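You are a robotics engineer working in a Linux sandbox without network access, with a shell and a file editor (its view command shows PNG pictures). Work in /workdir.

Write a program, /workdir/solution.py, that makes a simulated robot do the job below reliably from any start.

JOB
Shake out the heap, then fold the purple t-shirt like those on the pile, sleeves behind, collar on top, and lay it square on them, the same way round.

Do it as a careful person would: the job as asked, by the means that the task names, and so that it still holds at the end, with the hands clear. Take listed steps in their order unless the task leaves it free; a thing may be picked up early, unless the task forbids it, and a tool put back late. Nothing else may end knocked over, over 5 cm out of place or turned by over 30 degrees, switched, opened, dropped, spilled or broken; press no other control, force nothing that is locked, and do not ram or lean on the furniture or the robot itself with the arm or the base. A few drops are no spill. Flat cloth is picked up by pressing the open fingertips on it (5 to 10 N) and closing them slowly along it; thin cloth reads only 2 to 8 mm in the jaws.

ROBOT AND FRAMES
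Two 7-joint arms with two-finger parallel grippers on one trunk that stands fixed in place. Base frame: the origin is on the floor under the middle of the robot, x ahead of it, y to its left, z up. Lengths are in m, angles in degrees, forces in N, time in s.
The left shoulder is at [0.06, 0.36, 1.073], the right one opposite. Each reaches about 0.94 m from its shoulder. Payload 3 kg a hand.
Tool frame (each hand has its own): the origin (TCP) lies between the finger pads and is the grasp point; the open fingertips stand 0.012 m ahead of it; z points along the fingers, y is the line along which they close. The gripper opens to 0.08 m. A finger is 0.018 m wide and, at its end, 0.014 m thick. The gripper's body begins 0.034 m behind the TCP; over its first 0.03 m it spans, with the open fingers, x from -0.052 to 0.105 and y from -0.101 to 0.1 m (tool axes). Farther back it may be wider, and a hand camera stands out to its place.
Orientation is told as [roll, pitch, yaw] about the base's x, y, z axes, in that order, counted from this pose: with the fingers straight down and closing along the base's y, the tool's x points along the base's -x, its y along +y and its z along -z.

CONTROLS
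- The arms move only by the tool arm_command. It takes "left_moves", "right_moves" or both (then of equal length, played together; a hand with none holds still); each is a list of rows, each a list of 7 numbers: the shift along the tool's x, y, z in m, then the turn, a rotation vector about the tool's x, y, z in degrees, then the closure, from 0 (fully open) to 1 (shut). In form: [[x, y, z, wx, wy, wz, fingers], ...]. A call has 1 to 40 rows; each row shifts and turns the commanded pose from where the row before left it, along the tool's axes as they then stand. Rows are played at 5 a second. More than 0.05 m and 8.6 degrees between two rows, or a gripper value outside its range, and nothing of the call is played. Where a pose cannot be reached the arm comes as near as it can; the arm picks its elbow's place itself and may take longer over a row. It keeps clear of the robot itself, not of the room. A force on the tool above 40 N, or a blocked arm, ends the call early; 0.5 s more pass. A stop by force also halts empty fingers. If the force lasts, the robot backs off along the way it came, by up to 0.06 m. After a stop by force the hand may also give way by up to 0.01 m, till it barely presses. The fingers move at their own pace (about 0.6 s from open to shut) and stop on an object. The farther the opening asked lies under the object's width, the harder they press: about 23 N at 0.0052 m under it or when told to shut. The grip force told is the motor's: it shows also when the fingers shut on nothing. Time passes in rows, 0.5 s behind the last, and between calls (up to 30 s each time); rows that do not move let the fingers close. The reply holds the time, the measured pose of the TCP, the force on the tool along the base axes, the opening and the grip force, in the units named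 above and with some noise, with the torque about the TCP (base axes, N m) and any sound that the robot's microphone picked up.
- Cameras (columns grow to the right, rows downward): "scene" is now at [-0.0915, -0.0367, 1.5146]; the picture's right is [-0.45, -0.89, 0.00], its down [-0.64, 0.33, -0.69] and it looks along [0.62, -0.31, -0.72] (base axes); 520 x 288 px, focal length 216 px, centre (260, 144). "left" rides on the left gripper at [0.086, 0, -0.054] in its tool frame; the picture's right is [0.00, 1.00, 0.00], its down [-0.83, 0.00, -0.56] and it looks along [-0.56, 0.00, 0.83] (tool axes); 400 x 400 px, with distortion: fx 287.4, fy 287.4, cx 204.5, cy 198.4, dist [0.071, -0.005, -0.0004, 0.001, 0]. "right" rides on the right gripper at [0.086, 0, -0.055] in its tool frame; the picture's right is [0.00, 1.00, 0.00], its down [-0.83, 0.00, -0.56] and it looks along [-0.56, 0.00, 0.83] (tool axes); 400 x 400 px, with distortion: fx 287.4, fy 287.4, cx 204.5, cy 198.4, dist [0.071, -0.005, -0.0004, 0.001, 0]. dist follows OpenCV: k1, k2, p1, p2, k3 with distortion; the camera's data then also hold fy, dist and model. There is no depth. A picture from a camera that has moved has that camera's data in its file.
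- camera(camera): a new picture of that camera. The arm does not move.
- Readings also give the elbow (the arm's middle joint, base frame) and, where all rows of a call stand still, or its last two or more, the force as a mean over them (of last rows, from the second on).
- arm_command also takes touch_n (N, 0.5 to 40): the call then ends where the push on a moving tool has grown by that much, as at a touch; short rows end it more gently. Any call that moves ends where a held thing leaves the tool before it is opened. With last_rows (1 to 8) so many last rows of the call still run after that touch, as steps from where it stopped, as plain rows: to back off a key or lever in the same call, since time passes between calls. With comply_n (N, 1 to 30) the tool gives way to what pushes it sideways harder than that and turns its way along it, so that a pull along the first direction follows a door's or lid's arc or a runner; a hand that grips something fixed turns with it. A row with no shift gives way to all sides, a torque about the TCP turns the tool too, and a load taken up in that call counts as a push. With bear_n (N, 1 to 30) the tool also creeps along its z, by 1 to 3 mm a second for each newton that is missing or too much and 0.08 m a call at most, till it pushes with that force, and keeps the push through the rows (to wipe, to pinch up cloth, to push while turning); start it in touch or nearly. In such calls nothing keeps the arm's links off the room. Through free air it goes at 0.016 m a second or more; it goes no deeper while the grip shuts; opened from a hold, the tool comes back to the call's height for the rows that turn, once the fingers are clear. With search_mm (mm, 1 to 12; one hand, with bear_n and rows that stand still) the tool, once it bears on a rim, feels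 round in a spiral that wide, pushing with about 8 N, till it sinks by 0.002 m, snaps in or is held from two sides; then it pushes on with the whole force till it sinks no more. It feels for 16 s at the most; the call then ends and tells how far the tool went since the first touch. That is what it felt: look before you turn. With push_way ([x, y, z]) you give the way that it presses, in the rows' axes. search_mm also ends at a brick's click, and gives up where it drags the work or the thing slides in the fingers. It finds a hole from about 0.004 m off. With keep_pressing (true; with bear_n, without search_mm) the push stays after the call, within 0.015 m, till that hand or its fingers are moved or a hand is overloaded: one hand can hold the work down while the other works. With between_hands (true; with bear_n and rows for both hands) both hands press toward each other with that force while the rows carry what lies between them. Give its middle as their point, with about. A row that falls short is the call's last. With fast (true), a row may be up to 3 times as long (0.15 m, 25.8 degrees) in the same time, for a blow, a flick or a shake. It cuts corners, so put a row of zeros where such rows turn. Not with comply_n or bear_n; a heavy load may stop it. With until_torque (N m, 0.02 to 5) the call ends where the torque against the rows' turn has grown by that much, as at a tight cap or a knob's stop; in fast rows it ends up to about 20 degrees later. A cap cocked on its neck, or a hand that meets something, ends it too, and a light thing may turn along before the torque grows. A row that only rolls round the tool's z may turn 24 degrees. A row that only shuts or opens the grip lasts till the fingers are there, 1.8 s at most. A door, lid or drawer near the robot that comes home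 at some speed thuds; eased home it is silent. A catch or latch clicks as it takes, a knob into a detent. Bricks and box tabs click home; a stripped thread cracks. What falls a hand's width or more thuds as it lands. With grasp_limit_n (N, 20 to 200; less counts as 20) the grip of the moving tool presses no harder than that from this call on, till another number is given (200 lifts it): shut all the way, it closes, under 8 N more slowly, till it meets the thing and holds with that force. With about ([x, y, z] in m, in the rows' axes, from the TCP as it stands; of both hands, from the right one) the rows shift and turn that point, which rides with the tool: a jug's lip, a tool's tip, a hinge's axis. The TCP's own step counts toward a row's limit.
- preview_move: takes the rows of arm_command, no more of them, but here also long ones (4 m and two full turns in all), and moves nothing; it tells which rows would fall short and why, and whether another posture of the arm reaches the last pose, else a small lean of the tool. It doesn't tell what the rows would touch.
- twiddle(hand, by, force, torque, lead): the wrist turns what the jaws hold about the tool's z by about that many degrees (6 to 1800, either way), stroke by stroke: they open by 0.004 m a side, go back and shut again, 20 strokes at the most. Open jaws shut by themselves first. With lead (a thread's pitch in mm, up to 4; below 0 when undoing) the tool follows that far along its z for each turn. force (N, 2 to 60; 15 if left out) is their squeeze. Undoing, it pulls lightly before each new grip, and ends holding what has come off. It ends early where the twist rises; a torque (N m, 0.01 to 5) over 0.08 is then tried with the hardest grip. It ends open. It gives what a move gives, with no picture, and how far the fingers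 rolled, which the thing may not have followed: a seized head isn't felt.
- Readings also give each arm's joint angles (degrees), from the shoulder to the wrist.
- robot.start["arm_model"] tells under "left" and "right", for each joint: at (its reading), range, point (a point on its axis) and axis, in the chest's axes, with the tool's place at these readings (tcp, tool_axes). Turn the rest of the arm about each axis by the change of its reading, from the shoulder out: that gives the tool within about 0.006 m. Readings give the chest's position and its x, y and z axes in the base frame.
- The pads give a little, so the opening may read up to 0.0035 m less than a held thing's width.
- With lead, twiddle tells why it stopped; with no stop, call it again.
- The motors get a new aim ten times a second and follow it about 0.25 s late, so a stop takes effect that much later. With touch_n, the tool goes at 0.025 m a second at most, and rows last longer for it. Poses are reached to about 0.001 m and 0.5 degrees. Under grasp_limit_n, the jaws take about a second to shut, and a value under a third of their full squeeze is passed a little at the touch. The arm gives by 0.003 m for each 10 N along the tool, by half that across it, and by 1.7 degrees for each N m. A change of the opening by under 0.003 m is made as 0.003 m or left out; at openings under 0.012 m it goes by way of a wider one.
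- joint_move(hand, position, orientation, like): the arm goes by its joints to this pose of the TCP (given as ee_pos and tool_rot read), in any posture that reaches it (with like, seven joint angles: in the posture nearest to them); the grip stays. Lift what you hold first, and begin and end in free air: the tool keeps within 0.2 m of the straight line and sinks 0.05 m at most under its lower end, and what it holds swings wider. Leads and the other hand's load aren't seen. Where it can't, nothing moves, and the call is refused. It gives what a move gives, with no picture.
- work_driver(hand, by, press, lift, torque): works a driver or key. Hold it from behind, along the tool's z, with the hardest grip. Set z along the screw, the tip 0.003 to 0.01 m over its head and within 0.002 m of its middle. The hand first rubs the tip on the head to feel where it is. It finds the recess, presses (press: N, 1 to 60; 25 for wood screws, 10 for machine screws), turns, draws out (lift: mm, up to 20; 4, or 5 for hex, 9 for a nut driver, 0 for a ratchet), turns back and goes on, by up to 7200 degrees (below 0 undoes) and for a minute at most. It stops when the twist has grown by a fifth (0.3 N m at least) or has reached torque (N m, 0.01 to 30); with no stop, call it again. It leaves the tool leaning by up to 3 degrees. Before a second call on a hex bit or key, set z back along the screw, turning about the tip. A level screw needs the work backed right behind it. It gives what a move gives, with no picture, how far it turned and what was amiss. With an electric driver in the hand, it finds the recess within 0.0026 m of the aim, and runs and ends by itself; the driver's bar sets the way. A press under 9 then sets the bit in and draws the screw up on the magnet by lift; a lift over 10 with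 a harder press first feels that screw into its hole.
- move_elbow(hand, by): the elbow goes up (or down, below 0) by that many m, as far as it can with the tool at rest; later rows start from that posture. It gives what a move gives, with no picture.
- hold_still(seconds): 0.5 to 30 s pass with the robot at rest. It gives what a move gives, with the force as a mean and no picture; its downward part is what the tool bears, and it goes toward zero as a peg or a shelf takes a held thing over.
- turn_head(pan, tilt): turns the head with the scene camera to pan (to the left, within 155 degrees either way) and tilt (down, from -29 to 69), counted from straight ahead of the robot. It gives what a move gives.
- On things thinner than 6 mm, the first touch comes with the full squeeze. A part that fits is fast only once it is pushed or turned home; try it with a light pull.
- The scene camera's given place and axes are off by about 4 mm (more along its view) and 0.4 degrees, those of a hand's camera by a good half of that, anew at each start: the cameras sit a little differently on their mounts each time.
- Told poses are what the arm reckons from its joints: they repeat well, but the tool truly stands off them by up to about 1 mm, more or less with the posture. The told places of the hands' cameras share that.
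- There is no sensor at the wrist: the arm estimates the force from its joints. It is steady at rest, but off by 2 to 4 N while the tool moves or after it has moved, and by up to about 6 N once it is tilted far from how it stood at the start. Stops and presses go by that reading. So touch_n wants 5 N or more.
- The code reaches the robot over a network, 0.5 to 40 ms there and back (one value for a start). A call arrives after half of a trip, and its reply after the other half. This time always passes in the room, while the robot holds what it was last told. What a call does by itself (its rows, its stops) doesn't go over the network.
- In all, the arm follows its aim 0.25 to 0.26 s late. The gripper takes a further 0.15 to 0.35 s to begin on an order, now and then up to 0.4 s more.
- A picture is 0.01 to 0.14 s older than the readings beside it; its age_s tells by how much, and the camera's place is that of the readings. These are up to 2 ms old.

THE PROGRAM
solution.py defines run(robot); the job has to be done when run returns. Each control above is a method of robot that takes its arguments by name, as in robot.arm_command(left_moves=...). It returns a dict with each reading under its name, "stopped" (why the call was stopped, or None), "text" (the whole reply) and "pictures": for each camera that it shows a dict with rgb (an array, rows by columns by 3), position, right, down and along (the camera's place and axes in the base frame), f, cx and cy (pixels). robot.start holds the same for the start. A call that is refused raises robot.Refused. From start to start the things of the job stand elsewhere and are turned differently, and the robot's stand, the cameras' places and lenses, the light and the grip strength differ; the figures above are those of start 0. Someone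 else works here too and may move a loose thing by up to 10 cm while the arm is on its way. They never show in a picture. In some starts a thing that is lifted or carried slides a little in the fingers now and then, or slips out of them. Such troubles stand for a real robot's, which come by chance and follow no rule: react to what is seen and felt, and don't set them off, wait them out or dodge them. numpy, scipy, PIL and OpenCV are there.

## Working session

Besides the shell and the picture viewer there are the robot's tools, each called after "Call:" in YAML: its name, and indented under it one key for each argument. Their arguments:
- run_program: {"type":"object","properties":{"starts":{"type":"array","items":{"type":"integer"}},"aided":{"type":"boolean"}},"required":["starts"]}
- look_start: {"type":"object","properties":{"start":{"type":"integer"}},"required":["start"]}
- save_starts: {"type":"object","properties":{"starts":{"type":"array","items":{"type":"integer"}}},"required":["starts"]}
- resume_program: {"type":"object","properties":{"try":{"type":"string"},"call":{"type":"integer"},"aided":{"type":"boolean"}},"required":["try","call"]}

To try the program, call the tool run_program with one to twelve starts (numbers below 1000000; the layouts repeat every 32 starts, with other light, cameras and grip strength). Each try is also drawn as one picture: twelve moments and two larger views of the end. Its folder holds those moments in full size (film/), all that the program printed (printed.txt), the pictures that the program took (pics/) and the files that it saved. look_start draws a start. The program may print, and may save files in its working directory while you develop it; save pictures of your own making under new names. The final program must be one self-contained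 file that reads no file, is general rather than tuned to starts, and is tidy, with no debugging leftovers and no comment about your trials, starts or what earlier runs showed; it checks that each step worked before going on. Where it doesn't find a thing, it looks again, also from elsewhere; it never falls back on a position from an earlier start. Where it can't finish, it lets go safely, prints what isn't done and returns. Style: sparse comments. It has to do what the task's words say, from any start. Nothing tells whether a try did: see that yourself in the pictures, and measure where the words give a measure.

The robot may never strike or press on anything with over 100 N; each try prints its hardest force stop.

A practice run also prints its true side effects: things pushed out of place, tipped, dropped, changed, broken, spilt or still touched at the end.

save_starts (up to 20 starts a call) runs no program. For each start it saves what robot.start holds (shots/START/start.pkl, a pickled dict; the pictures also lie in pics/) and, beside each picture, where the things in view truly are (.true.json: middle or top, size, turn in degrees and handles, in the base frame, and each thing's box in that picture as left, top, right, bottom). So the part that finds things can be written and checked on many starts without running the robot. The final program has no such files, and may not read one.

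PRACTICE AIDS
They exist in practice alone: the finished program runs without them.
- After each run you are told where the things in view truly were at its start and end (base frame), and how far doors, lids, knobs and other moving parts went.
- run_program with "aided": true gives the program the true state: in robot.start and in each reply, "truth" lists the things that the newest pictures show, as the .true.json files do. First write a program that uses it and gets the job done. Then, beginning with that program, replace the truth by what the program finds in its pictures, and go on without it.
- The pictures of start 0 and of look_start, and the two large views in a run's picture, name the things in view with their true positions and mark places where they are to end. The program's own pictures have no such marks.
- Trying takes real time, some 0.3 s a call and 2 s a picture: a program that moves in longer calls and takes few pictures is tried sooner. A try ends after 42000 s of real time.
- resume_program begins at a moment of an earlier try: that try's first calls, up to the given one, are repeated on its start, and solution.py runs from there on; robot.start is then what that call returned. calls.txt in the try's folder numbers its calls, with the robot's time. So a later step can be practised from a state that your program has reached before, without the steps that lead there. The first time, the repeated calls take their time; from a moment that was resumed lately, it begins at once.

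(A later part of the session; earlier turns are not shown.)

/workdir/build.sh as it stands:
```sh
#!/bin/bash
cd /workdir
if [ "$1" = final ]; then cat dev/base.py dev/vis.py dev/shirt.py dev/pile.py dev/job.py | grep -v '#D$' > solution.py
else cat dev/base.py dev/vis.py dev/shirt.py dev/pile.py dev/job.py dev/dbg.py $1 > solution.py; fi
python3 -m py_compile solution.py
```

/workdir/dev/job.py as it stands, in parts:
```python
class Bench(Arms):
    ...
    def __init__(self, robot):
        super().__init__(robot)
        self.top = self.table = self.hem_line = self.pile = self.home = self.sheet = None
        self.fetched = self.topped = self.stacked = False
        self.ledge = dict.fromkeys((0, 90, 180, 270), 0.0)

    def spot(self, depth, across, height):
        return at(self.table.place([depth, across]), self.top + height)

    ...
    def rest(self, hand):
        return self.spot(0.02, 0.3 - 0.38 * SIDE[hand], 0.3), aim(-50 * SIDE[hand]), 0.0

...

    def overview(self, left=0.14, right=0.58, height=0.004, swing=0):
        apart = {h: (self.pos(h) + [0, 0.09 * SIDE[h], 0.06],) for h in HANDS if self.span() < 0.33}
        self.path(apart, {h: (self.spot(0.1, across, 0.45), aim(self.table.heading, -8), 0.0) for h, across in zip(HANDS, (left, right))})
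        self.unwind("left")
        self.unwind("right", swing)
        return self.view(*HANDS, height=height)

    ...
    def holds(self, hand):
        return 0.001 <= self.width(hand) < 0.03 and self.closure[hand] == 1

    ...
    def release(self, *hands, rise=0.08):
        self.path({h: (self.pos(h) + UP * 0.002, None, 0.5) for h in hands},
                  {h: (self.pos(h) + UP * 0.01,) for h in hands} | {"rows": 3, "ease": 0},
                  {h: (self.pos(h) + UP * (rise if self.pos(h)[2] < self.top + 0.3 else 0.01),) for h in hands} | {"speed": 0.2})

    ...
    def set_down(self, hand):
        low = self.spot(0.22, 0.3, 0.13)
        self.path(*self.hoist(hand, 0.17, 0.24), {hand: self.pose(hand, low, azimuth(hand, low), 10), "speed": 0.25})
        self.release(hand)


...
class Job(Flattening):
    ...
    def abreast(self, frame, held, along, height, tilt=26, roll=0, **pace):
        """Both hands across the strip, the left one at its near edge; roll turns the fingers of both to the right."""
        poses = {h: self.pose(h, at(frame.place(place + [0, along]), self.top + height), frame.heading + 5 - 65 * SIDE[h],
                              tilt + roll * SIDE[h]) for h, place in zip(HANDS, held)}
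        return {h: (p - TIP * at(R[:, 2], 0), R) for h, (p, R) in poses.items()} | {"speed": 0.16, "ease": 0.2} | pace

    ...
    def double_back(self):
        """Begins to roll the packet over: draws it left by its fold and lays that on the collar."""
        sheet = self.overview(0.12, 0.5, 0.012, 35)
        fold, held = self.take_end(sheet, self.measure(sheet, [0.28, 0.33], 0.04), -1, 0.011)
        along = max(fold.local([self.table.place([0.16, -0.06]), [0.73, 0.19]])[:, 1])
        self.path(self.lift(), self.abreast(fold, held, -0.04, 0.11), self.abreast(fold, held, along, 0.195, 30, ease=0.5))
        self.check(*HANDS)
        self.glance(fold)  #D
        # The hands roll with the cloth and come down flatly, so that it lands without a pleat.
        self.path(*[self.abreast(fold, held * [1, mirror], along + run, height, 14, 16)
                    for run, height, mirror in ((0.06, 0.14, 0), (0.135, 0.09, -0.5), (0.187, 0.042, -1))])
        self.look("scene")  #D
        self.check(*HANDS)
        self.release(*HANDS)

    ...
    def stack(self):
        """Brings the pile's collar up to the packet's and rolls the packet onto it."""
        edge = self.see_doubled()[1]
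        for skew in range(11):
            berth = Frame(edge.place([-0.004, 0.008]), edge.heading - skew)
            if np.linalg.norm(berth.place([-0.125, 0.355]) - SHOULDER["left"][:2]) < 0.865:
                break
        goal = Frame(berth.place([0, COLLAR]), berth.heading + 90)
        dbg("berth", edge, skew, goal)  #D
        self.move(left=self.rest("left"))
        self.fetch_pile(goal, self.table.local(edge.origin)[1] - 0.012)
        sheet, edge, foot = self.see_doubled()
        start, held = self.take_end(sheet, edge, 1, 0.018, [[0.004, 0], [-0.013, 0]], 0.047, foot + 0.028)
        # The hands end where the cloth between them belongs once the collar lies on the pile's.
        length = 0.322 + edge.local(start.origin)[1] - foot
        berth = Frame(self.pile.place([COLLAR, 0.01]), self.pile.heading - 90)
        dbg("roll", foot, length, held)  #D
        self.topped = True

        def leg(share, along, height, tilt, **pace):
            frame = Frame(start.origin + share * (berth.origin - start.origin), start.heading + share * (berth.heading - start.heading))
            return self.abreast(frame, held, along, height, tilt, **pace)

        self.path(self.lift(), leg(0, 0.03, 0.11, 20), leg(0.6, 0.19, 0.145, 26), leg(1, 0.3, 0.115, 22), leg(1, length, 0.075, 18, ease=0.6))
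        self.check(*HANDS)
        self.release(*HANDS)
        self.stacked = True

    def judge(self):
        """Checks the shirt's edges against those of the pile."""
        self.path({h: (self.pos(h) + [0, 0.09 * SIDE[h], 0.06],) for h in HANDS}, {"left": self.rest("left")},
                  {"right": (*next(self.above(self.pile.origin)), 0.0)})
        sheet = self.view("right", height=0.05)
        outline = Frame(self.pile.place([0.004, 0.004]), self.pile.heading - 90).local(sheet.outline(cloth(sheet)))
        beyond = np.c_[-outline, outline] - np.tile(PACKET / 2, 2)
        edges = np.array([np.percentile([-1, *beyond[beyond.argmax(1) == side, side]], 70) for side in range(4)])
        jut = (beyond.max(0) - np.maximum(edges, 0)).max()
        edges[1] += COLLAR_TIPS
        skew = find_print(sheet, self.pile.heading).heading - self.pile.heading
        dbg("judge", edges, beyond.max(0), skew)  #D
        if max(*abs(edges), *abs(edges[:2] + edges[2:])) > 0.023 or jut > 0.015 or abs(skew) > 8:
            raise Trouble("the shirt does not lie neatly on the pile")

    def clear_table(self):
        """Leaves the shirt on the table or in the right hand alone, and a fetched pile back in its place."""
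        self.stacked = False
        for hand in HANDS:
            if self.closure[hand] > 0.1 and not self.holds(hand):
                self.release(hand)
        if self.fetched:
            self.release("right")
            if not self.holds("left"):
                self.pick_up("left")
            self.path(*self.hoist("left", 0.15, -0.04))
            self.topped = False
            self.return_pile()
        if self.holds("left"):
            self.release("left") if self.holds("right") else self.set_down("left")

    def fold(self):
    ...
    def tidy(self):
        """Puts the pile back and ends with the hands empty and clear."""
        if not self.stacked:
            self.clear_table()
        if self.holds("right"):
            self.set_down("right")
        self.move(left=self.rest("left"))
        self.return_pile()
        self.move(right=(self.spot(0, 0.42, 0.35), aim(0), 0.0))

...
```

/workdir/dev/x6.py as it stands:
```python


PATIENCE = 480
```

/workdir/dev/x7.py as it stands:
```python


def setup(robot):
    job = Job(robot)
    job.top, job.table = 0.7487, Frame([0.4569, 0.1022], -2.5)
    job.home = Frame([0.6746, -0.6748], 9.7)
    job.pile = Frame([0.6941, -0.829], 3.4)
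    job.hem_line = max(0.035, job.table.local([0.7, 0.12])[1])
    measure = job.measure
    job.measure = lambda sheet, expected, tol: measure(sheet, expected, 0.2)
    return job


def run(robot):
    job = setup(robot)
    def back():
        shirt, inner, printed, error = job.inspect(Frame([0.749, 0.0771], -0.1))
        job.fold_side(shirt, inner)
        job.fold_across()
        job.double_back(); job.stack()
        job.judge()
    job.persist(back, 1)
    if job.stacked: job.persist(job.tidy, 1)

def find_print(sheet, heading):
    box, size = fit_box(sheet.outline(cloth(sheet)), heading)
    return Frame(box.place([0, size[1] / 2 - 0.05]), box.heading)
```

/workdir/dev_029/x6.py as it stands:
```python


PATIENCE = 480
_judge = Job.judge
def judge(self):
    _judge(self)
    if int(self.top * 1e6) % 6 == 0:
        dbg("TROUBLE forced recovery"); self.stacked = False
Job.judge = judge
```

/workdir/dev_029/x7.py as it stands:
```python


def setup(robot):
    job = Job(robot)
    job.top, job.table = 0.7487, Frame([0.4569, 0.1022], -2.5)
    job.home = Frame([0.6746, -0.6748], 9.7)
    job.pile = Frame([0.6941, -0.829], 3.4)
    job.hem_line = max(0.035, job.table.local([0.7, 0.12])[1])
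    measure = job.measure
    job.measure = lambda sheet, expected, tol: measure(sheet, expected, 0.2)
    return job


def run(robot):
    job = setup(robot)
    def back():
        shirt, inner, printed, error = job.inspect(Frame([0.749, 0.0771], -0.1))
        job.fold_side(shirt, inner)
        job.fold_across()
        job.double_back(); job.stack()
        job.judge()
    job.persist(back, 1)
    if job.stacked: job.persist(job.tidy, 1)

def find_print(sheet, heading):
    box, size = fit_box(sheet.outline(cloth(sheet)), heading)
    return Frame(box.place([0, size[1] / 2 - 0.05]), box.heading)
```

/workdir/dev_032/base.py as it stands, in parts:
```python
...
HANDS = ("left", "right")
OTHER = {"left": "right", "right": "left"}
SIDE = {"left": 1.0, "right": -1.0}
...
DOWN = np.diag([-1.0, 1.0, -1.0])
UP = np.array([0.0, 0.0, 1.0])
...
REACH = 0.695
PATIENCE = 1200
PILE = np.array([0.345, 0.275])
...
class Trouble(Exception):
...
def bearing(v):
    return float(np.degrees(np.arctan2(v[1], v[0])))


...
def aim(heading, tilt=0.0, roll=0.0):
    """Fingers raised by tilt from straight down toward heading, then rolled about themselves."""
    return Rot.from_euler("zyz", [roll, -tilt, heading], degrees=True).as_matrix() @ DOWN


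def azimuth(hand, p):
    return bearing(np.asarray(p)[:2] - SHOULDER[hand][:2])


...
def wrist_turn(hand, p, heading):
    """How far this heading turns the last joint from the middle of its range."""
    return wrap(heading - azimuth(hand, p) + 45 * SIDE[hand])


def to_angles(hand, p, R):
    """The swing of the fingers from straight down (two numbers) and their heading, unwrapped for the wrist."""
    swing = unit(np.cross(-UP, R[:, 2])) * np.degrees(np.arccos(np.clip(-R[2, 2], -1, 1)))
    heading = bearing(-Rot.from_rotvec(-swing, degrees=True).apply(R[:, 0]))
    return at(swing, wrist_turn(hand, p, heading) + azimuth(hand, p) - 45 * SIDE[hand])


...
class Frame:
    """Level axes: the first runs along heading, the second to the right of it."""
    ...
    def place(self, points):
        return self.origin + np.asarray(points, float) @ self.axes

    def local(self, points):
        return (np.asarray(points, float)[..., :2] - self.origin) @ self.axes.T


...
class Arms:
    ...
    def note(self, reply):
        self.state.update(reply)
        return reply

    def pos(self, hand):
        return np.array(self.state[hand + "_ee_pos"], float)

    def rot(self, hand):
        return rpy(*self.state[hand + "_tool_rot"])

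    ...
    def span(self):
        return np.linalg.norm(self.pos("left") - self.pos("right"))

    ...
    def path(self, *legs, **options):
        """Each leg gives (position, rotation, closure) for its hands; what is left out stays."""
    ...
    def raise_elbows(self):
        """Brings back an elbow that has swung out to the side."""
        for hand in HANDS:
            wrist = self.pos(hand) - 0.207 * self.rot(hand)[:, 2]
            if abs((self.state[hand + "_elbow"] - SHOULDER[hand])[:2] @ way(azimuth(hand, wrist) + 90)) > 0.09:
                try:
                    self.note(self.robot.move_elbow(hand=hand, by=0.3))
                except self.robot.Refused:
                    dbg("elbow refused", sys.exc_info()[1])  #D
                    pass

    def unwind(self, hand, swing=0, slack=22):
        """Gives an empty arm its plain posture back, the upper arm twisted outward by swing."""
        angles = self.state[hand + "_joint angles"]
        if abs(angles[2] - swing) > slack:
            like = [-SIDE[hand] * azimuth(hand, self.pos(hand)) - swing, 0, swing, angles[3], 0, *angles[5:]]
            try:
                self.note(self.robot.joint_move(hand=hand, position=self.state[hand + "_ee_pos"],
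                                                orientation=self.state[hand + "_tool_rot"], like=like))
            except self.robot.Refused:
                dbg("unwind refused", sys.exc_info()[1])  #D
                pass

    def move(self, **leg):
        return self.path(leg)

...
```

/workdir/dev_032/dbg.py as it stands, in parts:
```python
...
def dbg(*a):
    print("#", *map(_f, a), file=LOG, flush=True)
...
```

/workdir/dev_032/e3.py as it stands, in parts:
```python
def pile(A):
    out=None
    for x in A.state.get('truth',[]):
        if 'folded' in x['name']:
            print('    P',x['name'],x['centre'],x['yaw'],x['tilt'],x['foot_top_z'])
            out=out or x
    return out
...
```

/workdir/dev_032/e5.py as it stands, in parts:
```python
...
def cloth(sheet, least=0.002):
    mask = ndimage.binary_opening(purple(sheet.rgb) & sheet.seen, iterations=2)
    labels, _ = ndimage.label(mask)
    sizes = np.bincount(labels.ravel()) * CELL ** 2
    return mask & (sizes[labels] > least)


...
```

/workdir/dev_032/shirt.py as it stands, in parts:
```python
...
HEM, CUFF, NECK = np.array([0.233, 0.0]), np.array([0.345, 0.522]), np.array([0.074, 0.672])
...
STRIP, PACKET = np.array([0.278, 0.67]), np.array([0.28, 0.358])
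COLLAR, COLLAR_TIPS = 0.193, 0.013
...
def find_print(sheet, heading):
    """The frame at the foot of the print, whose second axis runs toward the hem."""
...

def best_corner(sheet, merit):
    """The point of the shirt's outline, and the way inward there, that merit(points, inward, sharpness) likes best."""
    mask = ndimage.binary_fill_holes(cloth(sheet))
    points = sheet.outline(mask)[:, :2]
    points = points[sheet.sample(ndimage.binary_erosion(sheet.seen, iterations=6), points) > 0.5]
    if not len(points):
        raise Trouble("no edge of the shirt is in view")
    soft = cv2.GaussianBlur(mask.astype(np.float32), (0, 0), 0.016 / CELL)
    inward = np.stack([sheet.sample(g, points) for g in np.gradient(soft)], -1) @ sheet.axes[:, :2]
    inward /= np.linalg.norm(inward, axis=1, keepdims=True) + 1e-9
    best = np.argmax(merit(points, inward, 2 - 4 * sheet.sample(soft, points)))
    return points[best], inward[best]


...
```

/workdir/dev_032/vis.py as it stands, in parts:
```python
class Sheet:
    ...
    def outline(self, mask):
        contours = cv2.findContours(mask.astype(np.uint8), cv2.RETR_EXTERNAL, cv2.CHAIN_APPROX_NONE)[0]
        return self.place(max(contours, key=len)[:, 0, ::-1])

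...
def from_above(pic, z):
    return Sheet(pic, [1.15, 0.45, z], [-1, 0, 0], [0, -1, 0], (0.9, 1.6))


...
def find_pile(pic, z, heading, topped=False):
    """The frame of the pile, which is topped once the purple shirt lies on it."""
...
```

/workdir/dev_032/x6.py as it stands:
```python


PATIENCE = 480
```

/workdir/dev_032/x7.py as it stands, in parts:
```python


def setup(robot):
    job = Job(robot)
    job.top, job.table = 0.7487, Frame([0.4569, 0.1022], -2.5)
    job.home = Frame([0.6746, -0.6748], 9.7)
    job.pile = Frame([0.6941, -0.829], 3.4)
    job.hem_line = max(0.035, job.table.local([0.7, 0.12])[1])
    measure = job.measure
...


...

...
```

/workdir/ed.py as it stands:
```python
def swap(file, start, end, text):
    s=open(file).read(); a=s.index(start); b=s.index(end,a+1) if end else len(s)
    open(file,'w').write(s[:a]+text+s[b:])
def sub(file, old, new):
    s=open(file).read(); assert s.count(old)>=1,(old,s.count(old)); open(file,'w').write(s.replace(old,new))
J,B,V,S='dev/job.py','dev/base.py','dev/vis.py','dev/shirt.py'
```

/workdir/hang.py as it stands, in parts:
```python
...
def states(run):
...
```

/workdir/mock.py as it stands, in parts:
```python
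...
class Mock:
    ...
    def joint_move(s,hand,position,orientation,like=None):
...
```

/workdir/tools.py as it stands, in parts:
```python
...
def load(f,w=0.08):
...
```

```bash
cd /workdir && cat > /tmp/e.py <<'E'
from ed import *
swap(B,"    def unwind(self","    def move(self",'''    def repose(self, hand, p, R, swing=0):
        """Goes to a pose by the joints, in the arm's plain posture with the upper arm twisted outward by swing."""
        angles = self.state[hand + "_joint angles"]
        like = [-SIDE[hand] * azimuth(hand, p) - swing, 0, swing, angles[3], 0, max(angles[5], 40),
                SIDE[hand] * wrist_turn(hand, p, to_angles(hand, p, R)[2]) - 45]
        orientation = Rot.from_matrix(R @ DOWN).as_euler("xyz", degrees=True)
        with contextlib.suppress(self.robot.Refused):
            dbg("repose", hand, angles, like)  #D
            self.note(self.robot.joint_move(hand=hand, position=p.tolist(), orientation=orientation.tolist(), like=[*map(float, like)]))

    def unwind(self, hand, swing=0, slack=22):
        angles = self.state[hand + "_joint angles"]
        if abs(angles[2] - swing) > slack or abs(angles[4]) > 110:
            self.repose(hand, self.pos(hand), self.rot(hand), swing)

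''')
swap(B,"                try:\n                    self.note(self.robot.move_elbow","    def repose",'''                with contextlib.suppress(self.robot.Refused):
                    self.note(self.robot.move_elbow(hand=hand, by=0.3))

''')
sub(B,"PATIENCE = 1200","PATIENCE = 1300")
swap(J,"    def overview(self","        self.unwind(\"left\")",'''    def unjam(self):
        """Brings an arm that has run into the end of a joint's range to rest."""
        for hand in HANDS:
            if abs(np.transpose(self.robot.start["arm_model"][hand]["range"]) - self.state[hand + "_joint angles"]).min() < 3:
                dbg("TROUBLE jam", hand)  #D
                with contextlib.suppress(Trouble):
                    if self.holds(OTHER[hand]):
                        self.release(hand)
                    self.path({hand: (self.pos(hand) + UP * 0.1,)})
                if self.pos(hand)[2] > self.top + 0.12:
                    self.repose(hand, *self.rest(hand)[:2])

    def overview(self, left=0.14, right=0.58, height=0.004, swing=0):
        apart = {h: (self.pos(h) + [0, 0.09 * SIDE[h], 0.06],) for h in HANDS if self.span() < 0.33}
        poses = {h: (self.spot(0.1, across, 0.45), aim(self.table.heading, -8), 0.0) for h, across in zip(HANDS, (left, right))}
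        try:
            self.path(apart, poses)
        except Trouble:
            self.unjam()
            self.path(poses)
''')
sub(J,"self.abreast(fold, held, -0.04, 0.11), self.abreast(fold, held, along, 0.195, 30, ease=0.5))","self.abreast(fold, held, -0.04, 0.11, 21, -5), self.abreast(fold, held, along, 0.195, 24, -6, ease=0.5))")
sub(J,"along + run, height, 14, 16)","along + run, height, 10, 12)")
sub(J,"edge.place([-0.004, 0.008])","edge.place([-0.003, 0.008])")
sub(J,"length = 0.322 +","length = 0.319 +")
sub(J,"self.pile.place([COLLAR, 0.01])","self.pile.place([COLLAR, 0.002])")
swap(J,"        outline = Frame(self.pile.place([0.004, 0.004])","    def clear_table",'''        outline = Frame(self.pile.place([0.003, 0.002]), self.pile.heading - 90).local(sheet.outline(cloth(sheet)))
        skew = find_print(sheet, self.pile.heading).heading - self.pile.heading
        dbg("skew", skew)  #D
        if not neat(outline) or abs(skew) > 8:
            raise Trouble("the shirt does not lie neatly on the pile")

''')
sub(J,'''"""Checks the shirt's edges against those of the pile."""''','''"""Checks that the shirt lies square on the pile, front up."""''')
sub(S,"def best_corner(",'''def neat(outline):
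    """Whether this outline, in axes across and along the pile, has the pile's edges and a straight collar in its middle."""
    beyond = np.c_[-outline, outline] - np.tile(PACKET / 2, 2)
    edges = np.array([np.percentile([-1, *beyond[beyond.argmax(1) == side, side]], 70) for side in range(4)])
    jut = (beyond.max(0) - np.maximum(edges, 0)).max()
    edges[1] += COLLAR_TIPS
    across = outline[:, 0] - (edges[2] - edges[0]) / 2
    tips = [np.argmin(outline[:, 1] + (abs(across - u) > 0.05)) for u in (-NECK[0], NECK[0])]
    slant = bearing(outline[tips[1]] - outline[tips[0]])
    dbg("judge", edges, jut, slant, across[tips].mean())  #D
    return max(*abs(edges), *abs(edges[:2] + edges[2:]), abs(across[tips].mean())) < 0.022 and jut < 0.015 and abs(slant) < 7.5


def best_corner(''')
sub(J,'''        self.stacked = False
        for hand in HANDS:
            if self.closure''','''        self.stacked = False
        self.unjam()
        for hand in HANDS:
            if self.closure''')
sub(J,'''        if not self.stacked:
            self.clear_table()
''','''        if self.stacked:
            self.unjam()
        else:
            self.clear_table()
''')
sub(J,'''            self.release("left") if self.holds("right") else self.set_down("left")
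''','''            (self.release if self.holds("right") else self.set_down)("left")
''')
E
PYTHONPATH=. python3 /tmp/e.py && ./build.sh && cat mk.sh && sed -n 1,200p mock.py 2>/dev/null | grep -n "arm_model\|joint angles\|joint_move" ; cat hang.py tools.py
```

```text
cd /workdir; for s in "$@"; do python3 mock.py $s > /tmp/m$s 2>&1 & done; wait; for s in "$@"; do echo == $s; tail -n 25 /tmp/m$s; grep -h '^#' mock/$s/trace.txt | grep 'packet\|handy\|plan' | cut -c1-150; done
50:            r.update({h+'_ee_pos':s.p[h].tolist(),h+'_tool_rot':Rot.from_matrix(s.R[h]@DOWN).as_euler('xyz',degrees=True).tolist(),h+'_contact_force':[0,0,0],h+'_width':0.006 if h in s.g else round(0.08*(1-s.c[h]),4),h+'_grip_force':0,h+'_joint angles':[0]*7,h+'_elbow':[0,0,1.4]})
58:    def joint_move(s,hand,position,orientation,like=None):
from tools import *
import re,os
def states(run):
    L=open(run+'/trace.txt').read().split('\n'); out=[]; P={}
    fs=sorted(glob.glob(run+'/pics/*.png'),key=lambda f:int(os.path.basename(f).split('_')[0]))
    fs=[f for f in fs if not os.path.basename(f).startswith('000')]; k=0; fs=fs[len(fs)-sum(bool(re.match(r'\d+ \S+ look',l)) for l in L):]
    for i,l in enumerate(L):
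        if l.startswith('    l ') or l.startswith('    r '): P[l[4]]=np.array(eval(l.split()[1])); P[l[4]+'w']=float(l.split()[6])
        if l.startswith('# survey'): P['top']=float(l.split()[2])
        if re.match(r'\d+ \S+ look',l):
            T=None
            if L[i+1].startswith('    T'): t=L[i+1].split(); T=np.array(eval(t[1])+[eval(t[2])])
            out.append(dict(P,file=fs[k],call=int(l.split()[0]),where=l.split()[2],T=T)); k+=1
    return out
if __name__=='__main__':
    ims=[]
    for run in sys.argv[1:]:
        S=states(run)
        for s,n in zip(S,S[1:]+[{'where':''}]):
            if 'spread' in s['where'] and 'spread' not in n['where']:
                sh=upright(load(s['file']),s['l'],s['r']); im=sh.rgb[:360,40:510,::-1].copy()
                im=np.clip(im*1.5,0,255).astype(np.uint8)
                if s['T'] is not None:
                    for k,c in enumerate(sh.cell(s['T'])): cv2.putText(im,'HHCCN'[k],(int(c[1])-44,int(c[0])+5),0,0.7,(0,200,0),2)
                cv2.putText(im,s['file'][5:16]+' %d'%s['call'],(3,350),0,0.7,(0,0,255),2); ims.append(im)
        while len(ims)%5 and len(sys.argv)<8: ims.append(ims[0]*0)
    mont(ims,'pics/m.png',5,0.72)
import json,glob,sys,numpy as np,cv2
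from mont import mont
exec(open('/workdir/dev/base.py').read())
exec(open('/workdir/dev/vis.py').read())
def load(f,w=0.08):
    f=f.replace('.png','')
    p=json.load(open(f+'.json'))
    for k in ('position','right','down','along','dist'):
        if k in p: p[k]=np.array(p[k],float)
    p['rgb']=cv2.imread(f+'.png')[...,::-1].copy()
    if 'dist' in p:
        y=p['right'];z=-0.5632*p['down']+0.8264*p['along'];x=np.cross(y,z);R=np.column_stack([x,y,z])
        p['tcp']=p['position']-R@[0.086,0,-0.054]
        p['fingers']=finger_corners(p['tcp'],R,w)
    return p
def wall(p,x,y0=0.45,y1=-0.65,z0=1.6,z1=0.7,res=0.002):
    Z,Y=np.meshgrid(np.arange(z0,z1,-res),np.arange(y0,y1,-res),indexing='ij')
    uv=project(p,np.stack([Z*0+x,Y,Z],-1)).astype(np.float32)
    return cv2.remap(p['rgb'][...,::-1],uv[...,0],uv[...,1],cv2.INTER_CUBIC)
def top(p,z,x0=1.1,x1=0.3,y0=0.3,y1=-0.95,res=0.002,grid=True):
    X,Y=np.meshgrid(np.arange(x0,x1,-res),np.arange(y0,y1,-res),indexing='ij')
    uv=project(p,np.stack([X,Y,X*0+z],-1)).astype(np.float32)
    im=cv2.remap(p['rgb'][...,::-1],uv[...,0],uv[...,1],cv2.INTER_CUBIC)
    if grid:
        for x in np.arange(0,1.3,0.1):
            for y in np.arange(-1.2,0.5,0.1):
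                cv2.circle(im,(int(round((y0-y)/res)),int(round((x0-x)/res))),2 if abs(y)<1e-6 or abs(x-0.5)<1e-6 else 1,(0,0,255),-1)
    return im
exec(open('/workdir/dev/shirt.py').read())
```

```bash
cd /workdir && sed -i "s/h+'_joint angles':\[0\]\*7/h+'_joint angles':[0,0,0,90,0,60,0],'arm_model':{k:{'range':[[-164,164]]*7} for k in HANDS}/" mock.py && cat > t20.py <<'E'
from hang import *
import tools
out=[]
tools.dbg=lambda *a:out.append(a)
for run in sorted(sum([glob.glob('runs/%s_start*'%a) for a in sys.argv[1:]],[])):
    S=states(run)
    for j in [i for i,s in enumerate(S) if 'judge' in s['where']]:
        top=S[j]['top']; b=[s for s in S[:j] if 'see_pile' in s['where']][-1]
        F=find_pile(load(b['file']),top+0.036,90)
        sheet=from_above(load(S[j]['file']),top+0.05)
        o=Frame(F.place([0.003,0.002]),F.heading-90).local(sheet.outline(cloth(sheet)))
        ok=neat(o); a=out[-1]
        print(run[-3:],ok,np.round(a[1]*1000),'size',np.round((a[1][:2]+a[1][2:])*1000),'jut %d slant %.1f off %d'%(a[2]*1000,a[3],a[4]*1000))
E
python3 t20.py 026 027 028 029 032; ./build.sh dev/x6.py; timeout 500 bash mk.sh 0 | tail -12; ./build.sh dev/x7.py; FLAT=0.749,0.06,-1,0.4569,0.1022,-2.5,0.7487 timeout 300 bash mk.sh 0 | tail
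```

```text
t46 False [16. 18. -0. 21.] size [16. 39.] jut 16 slant -1.7 off 12
t61 False [ 8.  1. 11. 25.] size [19. 26.] jut 13 slant -1.7 off 0
t84 False [ 15.  16. -12.  12.] size [ 3. 28.] jut 10 slant -7.2 off -9
t87 True [  9.  -4. -18.   9.] size [-9.  5.] jut 8 slant -0.6 off -3
101 False [ -8. -12.  17.   6.] size [ 8. -6.] jut 9 slant 6.8 off 27
106 True [ 5. -3. -5.  1.] size [-1. -2.] jut 13 slant -4.1 off -14
121 True [ 1.  2. -3. 13.] size [-2. 15.] jut 8 slant -1.0 off -6
128 True [-13. -10.  11.  -4.] size [ -2. -14.] jut 8 slant 3.1 off -7
134 True [ 16.   5. -10.  -1.] size [6. 4.] jut 6 slant -0.8 off 3
139 False [  3. -10.   3.   2.] size [ 6. -8.] jut 11 slant 9.7 off 31
141 True [-0. 13. -5. -7.] size [-6.  7.] jut 6 slant -1.8 off 1
146 False [  4.   2.   3. -25.] size [  7. -23.] jut 7 slant -8.5 off -11
149 True [19.  5. -9.  6.] size [11. 10.] jut 6 slant -1.7 off -6
152 True [  6.   8. -15.   0.] size [-10.   9.] jut 5 slant -2.1 off -7
161 True [ -8. -10.  14.  17.] size [6. 7.] jut 10 slant 0.0 off -5
162 False [-20. -12.  13. -14.] size [ -7. -26.] jut 21 slant 0.1 off 1
163 True [11.  7. -0. -4.] size [11.  4.] jut 8 slant 0.5 off -1
165 False [ 6. -3.  5. -2.] size [11. -6.] jut 15 slant 12.1 off 19
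167 True [-9. -1.  5.  9.] size [-4.  7.] jut 4 slant -2.6 off -12
169 True [-13.   0.  10.  14.] size [-3. 14.] jut 8 slant 2.9 off 7
170 False [ -5. -24.   6.  -0.] size [  1. -25.] jut 5 slant -2.0 off -8
172 True [ 4. -4.  2.  3.] size [ 6. -1.] jut 9 slant -1.6 off -7
174 True [-3.  4. 11.  6.] size [ 9. 11.] jut 12 slant 3.0 off 4
179 True [-9. -5. 17.  4.] size [ 8. -1.] jut 10 slant 3.0 off 6
180 True [ -4.   2.  -0. -14.] size [ -4. -12.] jut 5 slant -0.2 off -14
== 0
fold: the shirt would not lie flat
fold: the shirt would not lie flat
fold: the shirt would not lie flat
Not done: the shirt does not lie neatly folded on the pile.
end 549.0999999999909 Frame([0.7134,-0.8037],-2.0) ((0.709, -0.791), -4) [-0.3047,-0.8163] [0.1241,-0.1607]
# plan 0.0157 [[0,0.0106,260]]
# plan 0.0104 []
== 0
back: the shirt does not lie neatly on the pile
tidy: the pile is not in view
end 166.69999999999894 Frame([0.5216,-0.4309],53.3) ((0.709, -0.791), -4) [-0.0183,-0.219] [0.296,0.154]
# plan 0.1085 [[90,0.0451,30.9],[0,0.0891,56.57]]
# plan 0.0903 [[0,0.0888,51.59]]
# plan 0.0297 [[0,0.029,50.59]]
# plan 0.0014 []
# plan 0.5584 [[180,0.2025,-181.3],[270,0.2889,-151]]
```

```bash
cd /workdir && ./build.sh && rm -rf dev_033 && cp -r dev dev_033 && grep -n "^PATIENCE" solution.py
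```

```text
17:PATIENCE = 1300
```

Call:
run_program:
  starts: [192,196,198,200,203,205,207,208,209,210,213,214]

```text
start 192: the program ran to its end; ended at 393 s after 199 calls; force stops 0; side effects: none; picture: runs/033_start192/film.png
truly, at the start (base frame, m): purple t-shirt middle [0.658, -0.323, 0.79], its own corners (two of the hem, then the upper outer ends) [[0.717, -0.422, 0.748], [0.702, -0.36, 0.748], [0.769, -0.252, 0.757], [0.734, -0.335, 0.748]], the middle of its top edge [0.642, -0.247, 0.77], 13% lying open
truly, at the end (base frame, m): purple t-shirt middle [0.702, -0.786, 0.799], its own corners (two of the hem, then the upper outer ends) [[0.816, -0.752, 0.799], [0.817, -0.834, 0.794], [0.778, -0.714, 0.808], [0.793, -0.728, 0.795]], the middle of its top edge [0.888, -0.81, 0.788], 28% lying open; paperback book middle [0.669, 0.4, 0.739], turned -89.0 degrees; paperback book middle [0.671, 0.397, 0.728], turned -93.0 degrees
truly, parts that move: top C key turns from 0 (shut) to 5 (open) degrees: -0 at the start, -0 to -0 on the way, -0 at the end; high B key turns from 0 (shut) to 5 (open) degrees: -0 at the start, -0 to -0 on the way, -0 at the end; high E key turns from 0 (shut) to 5 (open) degrees: -0 at the start, -0 to -0 on the way, -0 at the end; middle F sharp key turns from 0 (shut) to 5 (open) degrees: -0 at the start, -0 to -0 on the way, -0 at the end

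start 196: the program ran to its end; ended at 405 s after 213 calls; force stops 0; side effects: none; picture: runs/033_start196/film.png
truly, at the start (base frame, m): purple t-shirt middle [0.689, -0.244, 0.782], its own corners (two of the hem, then the upper outer ends) [[0.548, -0.233, 0.742], [0.686, -0.227, 0.742], [0.623, -0.339, 0.744], [0.604, -0.184, 0.742]], the middle of its top edge [0.827, -0.222, 0.75], 13% lying open; folded yellow t-shirt middle [0.747, -0.577, 0.77], turned -86.0 degrees; folded teal t-shirt middle [0.754, -0.583, 0.75], turned -89.0 degrees
truly, at the end (base frame, m): purple t-shirt middle [0.731, -0.579, 0.793], its own corners (two of the hem, then the upper outer ends) [[0.875, -0.496, 0.791], [0.887, -0.591, 0.788], [0.786, -0.51, 0.803], [0.799, -0.485, 0.789]], the middle of its top edge [0.901, -0.575, 0.782], 27% lying open; paperback book middle [0.613, 0.465, 0.733], turned -82.0 degrees; paperback book middle [0.615, 0.462, 0.722], turned -86.0 degrees
truly, parts that move: high A sharp key turns from 0 (shut) to 5 (open) degrees: -0 at the start, -0 to -0 on the way, -0 at the end; high G sharp key turns from 0 (shut) to 5 (open) degrees: -0 at the start, -0 to -0 on the way, -0 at the end; high F sharp key turns from 0 (shut) to 5 (open) degrees: -0 at the start, -0 to -0 on the way, -0 at the end; high D sharp key turns from 0 (shut) to 5 (open) degrees: -0 at the start, -0 to -0 on the way, -0 at the end; top C key turns from 0 (shut) to 5 (open) degrees: -0 at the start, -0 to -0 on the way, -0 at the end; high B key turns from 0 (shut) to 5 (open) degrees: -0 at the start, -0 to -0 on the way, -0 at the end

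start 198: the program ran to its end; ended at 431 s after 217 calls; force stops 0; side effects: none; picture: runs/033_start198/film.png
truly, at the start (base frame, m): purple t-shirt middle [0.635, -0.282, 0.778], its own corners (two of the hem, then the upper outer ends) [[0.762, -0.218, 0.738], [0.647, -0.295, 0.738], [0.643, -0.167, 0.739], [0.74, -0.289, 0.738]], the middle of its top edge [0.529, -0.373, 0.746], 13% lying open
truly, at the end (base frame, m): purple t-shirt middle [0.692, -0.68, 0.789], its own corners (two of the hem, then the upper outer ends) [[0.819, -0.623, 0.784], [0.824, -0.745, 0.777], [0.775, -0.613, 0.8], [0.776, -0.581, 0.784]], the middle of its top edge [0.878, -0.696, 0.777], 29% lying open; paperback book middle [0.625, 0.425, 0.729], turned -87.0 degrees; paperback book middle [0.627, 0.421, 0.718], turned -91.0 degrees
truly, parts that move: high A sharp key turns from 0 (shut) to 5 (open) degrees: -0 at the start, -0 to -0 on the way, -0 at the end; high G sharp key turns from 0 (shut) to 5 (open) degrees: -0 at the start, -0 to -0 on the way, -0 at the end; top C key turns from 0 (shut) to 5 (open) degrees: -0 at the start, -0 to -0 on the way, -0 at the end; high B key turns from 0 (shut) to 5 (open) degrees: -0 at the start, -0 to -0 on the way, -0 at the end; high F key turns from 0 (shut) to 5 (open) degrees: -0 at the start, -0 to -0 on the way, -0 at the end; high E key turns from 0 (shut) to 5 (open) degrees: -0 at the start, -0 to -0 on the way, -0 at the end; middle B key turns from 0 (shut) to 5 (open) degrees: -0 at the start, -0 to -0 on the way, -0 at the end; middle E key turns from 0 (shut) to 5 (open) degrees: -0 at the start, -0 to -0 on the way, -0 at the end

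start 200: the program ran to its end; ended at 387 s after 201 calls; force stops 1, the hardest at 40 N; side effects: none; picture: runs/033_start200/film.png
truly, at the start (base frame, m): purple t-shirt middle [0.667, -0.241, 0.791], its own corners (two of the hem, then the upper outer ends) [[0.799, -0.295, 0.752], [0.665, -0.259, 0.752], [0.758, -0.171, 0.753], [0.73, -0.325, 0.751]], the middle of its top edge [0.529, -0.221, 0.759], 13% lying open
truly, at the end (base frame, m): purple t-shirt middle [0.757, -0.63, 0.802], its own corners (two of the hem, then the upper outer ends) [[0.847, -0.571, 0.798], [0.899, -0.656, 0.793], [0.822, -0.551, 0.813], [0.818, -0.513, 0.806]], the middle of its top edge [0.948, -0.589, 0.791], 29% lying open; paperback book middle [0.591, 0.461, 0.742], turned -82.0 degrees; paperback book middle [0.594, 0.458, 0.731], turned -86.0 degrees
truly, parts that move: high A sharp key turns from 0 (shut) to 5 (open) degrees: -0 at the start, -0 to -0 on the way, -0 at the end; high G sharp key turns from 0 (shut) to 5 (open) degrees: -0 at the start, -0 to -0 on the way, -0 at the end; high F sharp key turns from 0 (shut) to 5 (open) degrees: -0 at the start, -0 to -0 on the way, -0 at the end; high D sharp key turns from 0 (shut) to 5 (open) degrees: -0 at the start, -0 to -0 on the way, -0 at the end; top C key turns from 0 (shut) to 5 (open) degrees: -0 at the start, -0 to -0 on the way, -0 at the end; high B key turns from 0 (shut) to 5 (open) degrees: -0 at the start, -0 to -0 on the way, -0 at the end; high C sharp key turns from 0 (shut) to 5 (open) degrees: -0 at the start, -0 to -0 on the way, -0 at the end; high A key turns from 0 (shut) to 5 (open) degrees: -0 at the start, -0 to -0 on the way, -0 at the end

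start 203: the program ran to its end; ended at 372 s after 181 calls; force stops 0; side effects: none; picture: runs/033_start203/film.png
truly, at the start (base frame, m): purple t-shirt middle [0.687, -0.242, 0.78], its own corners (two of the hem, then the upper outer ends) [[0.793, -0.194, 0.738], [0.729, -0.202, 0.738], [0.629, -0.124, 0.747], [0.709, -0.167, 0.738]], the middle of its top edge [0.611, -0.249, 0.76], 13% lying open
truly, at the end (base frame, m): purple t-shirt middle [0.79, -0.657, 0.79], its own corners (two of the hem, then the upper outer ends) [[0.897, -0.625, 0.785], [0.908, -0.701, 0.786], [0.859, -0.586, 0.812], [0.842, -0.569, 0.793]], the middle of its top edge [0.967, -0.631, 0.785], 28% lying open; paperback book middle [0.625, 0.472, 0.729], turned -84.0 degrees; paperback book middle [0.627, 0.469, 0.718], turned -88.0 degrees
truly, parts that move: high G sharp key turns from 0 (shut) to 5 (open) degrees: -0 at the start, -0 to -0 on the way, -0 at the end; high A sharp key turns from 0 (shut) to 5 (open) degrees: -0 at the start, -0 to -0 on the way, -0 at the end; high F sharp key turns from 0 (shut) to 5 (open) degrees: -0 at the start, -0 to -0 on the way, -0 at the end; high D sharp key turns from 0 (shut) to 5 (open) degrees: -0 at the start, -0 to -0 on the way, -0 at the end; top C key turns from 0 (shut) to 5 (open) degrees: -0 at the start, -0 to -0 on the way, -0 at the end; high B key turns from 0 (shut) to 5 (open) degrees: -0 at the start, -0 to -0 on the way, -0 at the end

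start 205: the program ran to its end; ended at 483 s after 232 calls; force stops 2, the hardest at 40 N; side effects: none; picture: runs/033_start205/film.png
truly, at the start (base frame, m): purple t-shirt middle [0.692, -0.177, 0.793], its own corners (two of the hem, then the upper outer ends) [[0.806, -0.195, 0.752], [0.748, -0.167, 0.751], [0.708, -0.047, 0.761], [0.75, -0.127, 0.751]], the middle of its top edge [0.624, -0.142, 0.773], 13% lying open
truly, at the end (base frame, m): purple t-shirt middle [0.773, -0.609, 0.801], its own corners (two of the hem, then the upper outer ends) [[0.914, -0.545, 0.796], [0.897, -0.622, 0.795], [0.856, -0.539, 0.807], [0.848, -0.53, 0.8]], the middle of its top edge [0.957, -0.584, 0.79], 28% lying open; paperback book middle [0.56, 0.533, 0.742], turned -78.0 degrees; paperback book middle [0.562, 0.53, 0.731], turned -82.0 degrees
truly, parts that move: high A sharp key turns from 0 (shut) to 5 (open) degrees: -0 at the start, -0 to -0 on the way, -0 at the end; high G sharp key turns from 0 (shut) to 5 (open) degrees: -0 at the start, -0 to -0 on the way, -0 at the end; top C key turns from 0 (shut) to 5 (open) degrees: -0 at the start, -0 to -0 on the way, -0 at the end; high B key turns from 0 (shut) to 5 (open) degrees: -0 at the start, -0 to -0 on the way, -0 at the end; high F key turns from 0 (shut) to 5 (open) degrees: -0 at the start, -0 to -0 on the way, -0 at the end; high E key turns from 0 (shut) to 5 (open) degrees: -0 at the start, -0 to -0 on the way, -0 at the end; middle B key turns from 0 (shut) to 5 (open) degrees: -0 at the start, -0 to -0 on the way, -0 at the end; middle E key turns from 0 (shut) to 5 (open) degrees: -0 at the start, -0 to -0 on the way, -0 at the end

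start 207: the program ran to its end; ended at 344 s after 166 calls; force stops 0; side effects: none; picture: runs/033_start207/film.png
truly, at the start (base frame, m): purple t-shirt middle [0.65, -0.344, 0.791], its own corners (two of the hem, then the upper outer ends) [[0.508, -0.35, 0.751], [0.645, -0.327, 0.751], [0.597, -0.446, 0.753], [0.558, -0.295, 0.751]], the middle of its top edge [0.784, -0.304, 0.759], 13% lying open
truly, at the end (base frame, m): purple t-shirt middle [0.66, -0.696, 0.801], its own corners (two of the hem, then the upper outer ends) [[0.779, -0.622, 0.796], [0.782, -0.722, 0.798], [0.729, -0.613, 0.815], [0.699, -0.587, 0.798]], the middle of its top edge [0.848, -0.668, 0.791], 29% lying open; paperback book middle [0.681, 0.369, 0.742], turned -91.0 degrees; paperback book middle [0.683, 0.366, 0.731], turned -95.0 degrees
truly, parts that move: top C key turns from 0 (shut) to 5 (open) degrees: -0 at the start, -0 to -0 on the way, -0 at the end; high B key turns from 0 (shut) to 5 (open) degrees: -0 at the start, -0 to -0 on the way, -0 at the end; high E key turns from 0 (shut) to 5 (open) degrees: -0 at the start, -0 to -0 on the way, -0 at the end

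start 208: the program ran to its end; ended at 404 s after 204 calls; force stops 1, the hardest at 40 N; side effects: none; picture: runs/033_start208/film.png
truly, at the start (base frame, m): purple t-shirt middle [0.654, -0.246, 0.794], its own corners (two of the hem, then the upper outer ends) [[0.791, -0.286, 0.755], [0.654, -0.264, 0.755], [0.738, -0.168, 0.756], [0.726, -0.323, 0.754]], the middle of its top edge [0.515, -0.24, 0.762], 13% lying open
truly, at the end (base frame, m): purple t-shirt middle [0.68, -0.64, 0.805], its own corners (two of the hem, then the upper outer ends) [[0.825, -0.574, 0.798], [0.828, -0.669, 0.806], [0.744, -0.572, 0.81], [0.741, -0.545, 0.804]], the middle of its top edge [0.852, -0.623, 0.794], 27% lying open; paperback book middle [0.621, 0.459, 0.745], turned -85.0 degrees; paperback book middle [0.624, 0.456, 0.734], turned -89.0 degrees
truly, parts that move: high A sharp key turns from 0 (shut) to 5 (open) degrees: -0 at the start, -0 to -0 on the way, -0 at the end; high G sharp key turns from 0 (shut) to 5 (open) degrees: -0 at the start, -0 to -0 on the way, -0 at the end; top C key turns from 0 (shut) to 5 (open) degrees: -0 at the start, -0 to -0 on the way, -0 at the end; high B key turns from 0 (shut) to 5 (open) degrees: -0 at the start, -0 to -0 on the way, -0 at the end; high A key turns from 0 (shut) to 5 (open) degrees: -0 at the start, -0 to -0 on the way, -0 at the end; high F key turns from 0 (shut) to 5 (open) degrees: -0 at the start, -0 to -0 on the way, -0 at the end; high E key turns from 0 (shut) to 5 (open) degrees: -0 at the start, -0 to -0 on the way, -0 at the end; middle B key turns from 0 (shut) to 5 (open) degrees: -0 at the start, -0 to -0 on the way, -0 at the end

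start 209: the program ran to its end; ended at 296 s after 160 calls; force stops 0; side effects: tee pile was pushed out of place; tee pile was pushed out of place; picture: runs/033_start209/film.png
truly, at the start (base frame, m): purple t-shirt middle [0.651, -0.29, 0.782], its own corners (two of the hem, then the upper outer ends) [[0.581, -0.166, 0.743], [0.663, -0.277, 0.742], [0.535, -0.287, 0.744], [0.653, -0.185, 0.742]], the middle of its top edge [0.746, -0.392, 0.75], 13% lying open
truly, at the end (base frame, m): purple t-shirt middle [0.583, -0.279, 0.791], its own corners (two of the hem, then the upper outer ends) [[0.547, -0.123, 0.765], [0.673, -0.173, 0.771], [0.545, -0.214, 0.806], [0.502, -0.23, 0.789]], the middle of its top edge [0.607, -0.102, 0.762], 28% lying open
truly, parts that move: high A sharp key turns from 0 (shut) to 5 (open) degrees: -0 at the start, -0 to -0 on the way, -0 at the end; top C key turns from 0 (shut) to 5 (open) degrees: -0 at the start, -0 to -0 on the way, -0 at the end; high B key turns from 0 (shut) to 5 (open) degrees: -0 at the start, -0 to -0 on the way, -0 at the end
tidy: the pile is not in view
tidy: the pile is not in view
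tidy: the pile is not in view
Not done: the pile is not back in its place.

start 210: the program ran to its end; ended at 448 s after 232 calls; force stops 0; side effects: none; picture: runs/033_start210/film.png
truly, at the start (base frame, m): purple t-shirt middle [0.65, -0.328, 0.795], its own corners (two of the hem, then the upper outer ends) [[0.702, -0.431, 0.753], [0.691, -0.368, 0.753], [0.765, -0.265, 0.762], [0.725, -0.346, 0.753]], the middle of its top edge [0.639, -0.252, 0.775], 13% lying open; folded yellow t-shirt middle [0.675, -0.714, 0.781], turned -99.0 degrees
truly, at the end (base frame, m): purple t-shirt middle [0.656, -0.709, 0.805], its own corners (two of the hem, then the upper outer ends) [[0.802, -0.691, 0.799], [0.796, -0.757, 0.799], [0.734, -0.647, 0.818], [0.695, -0.64, 0.8]], the middle of its top edge [0.833, -0.733, 0.793], 27% lying open; paperback book middle [0.656, 0.394, 0.744], turned -88.0 degrees; paperback book middle [0.658, 0.391, 0.733], turned -92.0 degrees
truly, parts that move: top C key turns from 0 (shut) to 5 (open) degrees: -0 at the start, -0 to -0 on the way, -0 at the end; high B key turns from 0 (shut) to 5 (open) degrees: -0 at the start, -0 to -0 on the way, -0 at the end; high E key turns from 0 (shut) to 5 (open) degrees: -0 at the start, -0 to -0 on the way, -0 at the end; middle B key turns from 0 (shut) to 5 (open) degrees: -0 at the start, -0 to -0 on the way, -0 at the end; middle F sharp key turns from 0 (shut) to 5 (open) degrees: -0 at the start, -0 to -0 on the way, -0 at the end

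start 213: the program ran to its end; ended at 449 s after 226 calls; force stops 1, the hardest at 40 N; side effects: none; picture: runs/033_start213/film.png
truly, at the start (base frame, m): purple t-shirt middle [0.666, -0.271, 0.795], its own corners (two of the hem, then the upper outer ends) [[0.781, -0.257, 0.753], [0.718, -0.246, 0.753], [0.647, -0.141, 0.762], [0.709, -0.207, 0.753]], the middle of its top edge [0.591, -0.255, 0.775], 13% lying open
truly, at the end (base frame, m): purple t-shirt middle [0.681, -0.696, 0.805], its own corners (two of the hem, then the upper outer ends) [[0.843, -0.656, 0.796], [0.81, -0.777, 0.804], [0.745, -0.62, 0.811], [0.758, -0.597, 0.802]], the middle of its top edge [0.857, -0.704, 0.793], 27% lying open; paperback book middle [0.636, 0.448, 0.744], turned -86.0 degrees; paperback book middle [0.638, 0.445, 0.733], turned -90.0 degrees
truly, parts that move: high A sharp key turns from 0 (shut) to 5 (open) degrees: -0 at the start, -0 to -0 on the way, -0 at the end; top C key turns from 0 (shut) to 5 (open) degrees: -0 at the start, -0 to -0 on the way, -0 at the end; high B key turns from 0 (shut) to 5 (open) degrees: -0 at the start, -0 to -0 on the way, -0 at the end; high F key turns from 0 (shut) to 5 (open) degrees: -0 at the start, -0 to -0 on the way, -0 at the end; high E key turns from 0 (shut) to 5 (open) degrees: -0 at the start, -0 to -0 on the way, -0 at the end; middle B key turns from 0 (shut) to 5 (open) degrees: -0 at the start, -0 to -0 on the way, -0 at the end

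start 214: the program ran to its end; ended at 406 s after 206 calls; force stops 1, the hardest at 40 N; side effects: none; picture: runs/033_start214/film.png
truly, at the start (base frame, m): purple t-shirt middle [0.652, -0.306, 0.784], its own corners (two of the hem, then the upper outer ends) [[0.75, -0.244, 0.743], [0.688, -0.261, 0.743], [0.578, -0.198, 0.752], [0.663, -0.23, 0.742]], the middle of its top edge [0.577, -0.324, 0.765], 13% lying open
truly, at the end (base frame, m): purple t-shirt middle [0.639, -0.725, 0.792], its own corners (two of the hem, then the upper outer ends) [[0.78, -0.701, 0.792], [0.741, -0.786, 0.789], [0.729, -0.667, 0.804], [0.727, -0.66, 0.789]], the middle of its top edge [0.821, -0.778, 0.782], 29% lying open; paperback book middle [0.64, 0.408, 0.733], turned -88.0 degrees; paperback book middle [0.642, 0.405, 0.722], turned -92.0 degrees
truly, parts that move: top C key turns from 0 (shut) to 5 (open) degrees: -0 at the start, -0 to -0 on the way, -0 at the end; high B key turns from 0 (shut) to 5 (open) degrees: -0 at the start, -0 to -0 on the way, -0 at the end; high E key turns from 0 (shut) to 5 (open) degrees: -0 at the start, -0 to -0 on the way, -0 at the end; middle B key turns from 0 (shut) to 5 (open) degrees: -0 at the start, -0 to -0 on the way, -0 at the end
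```

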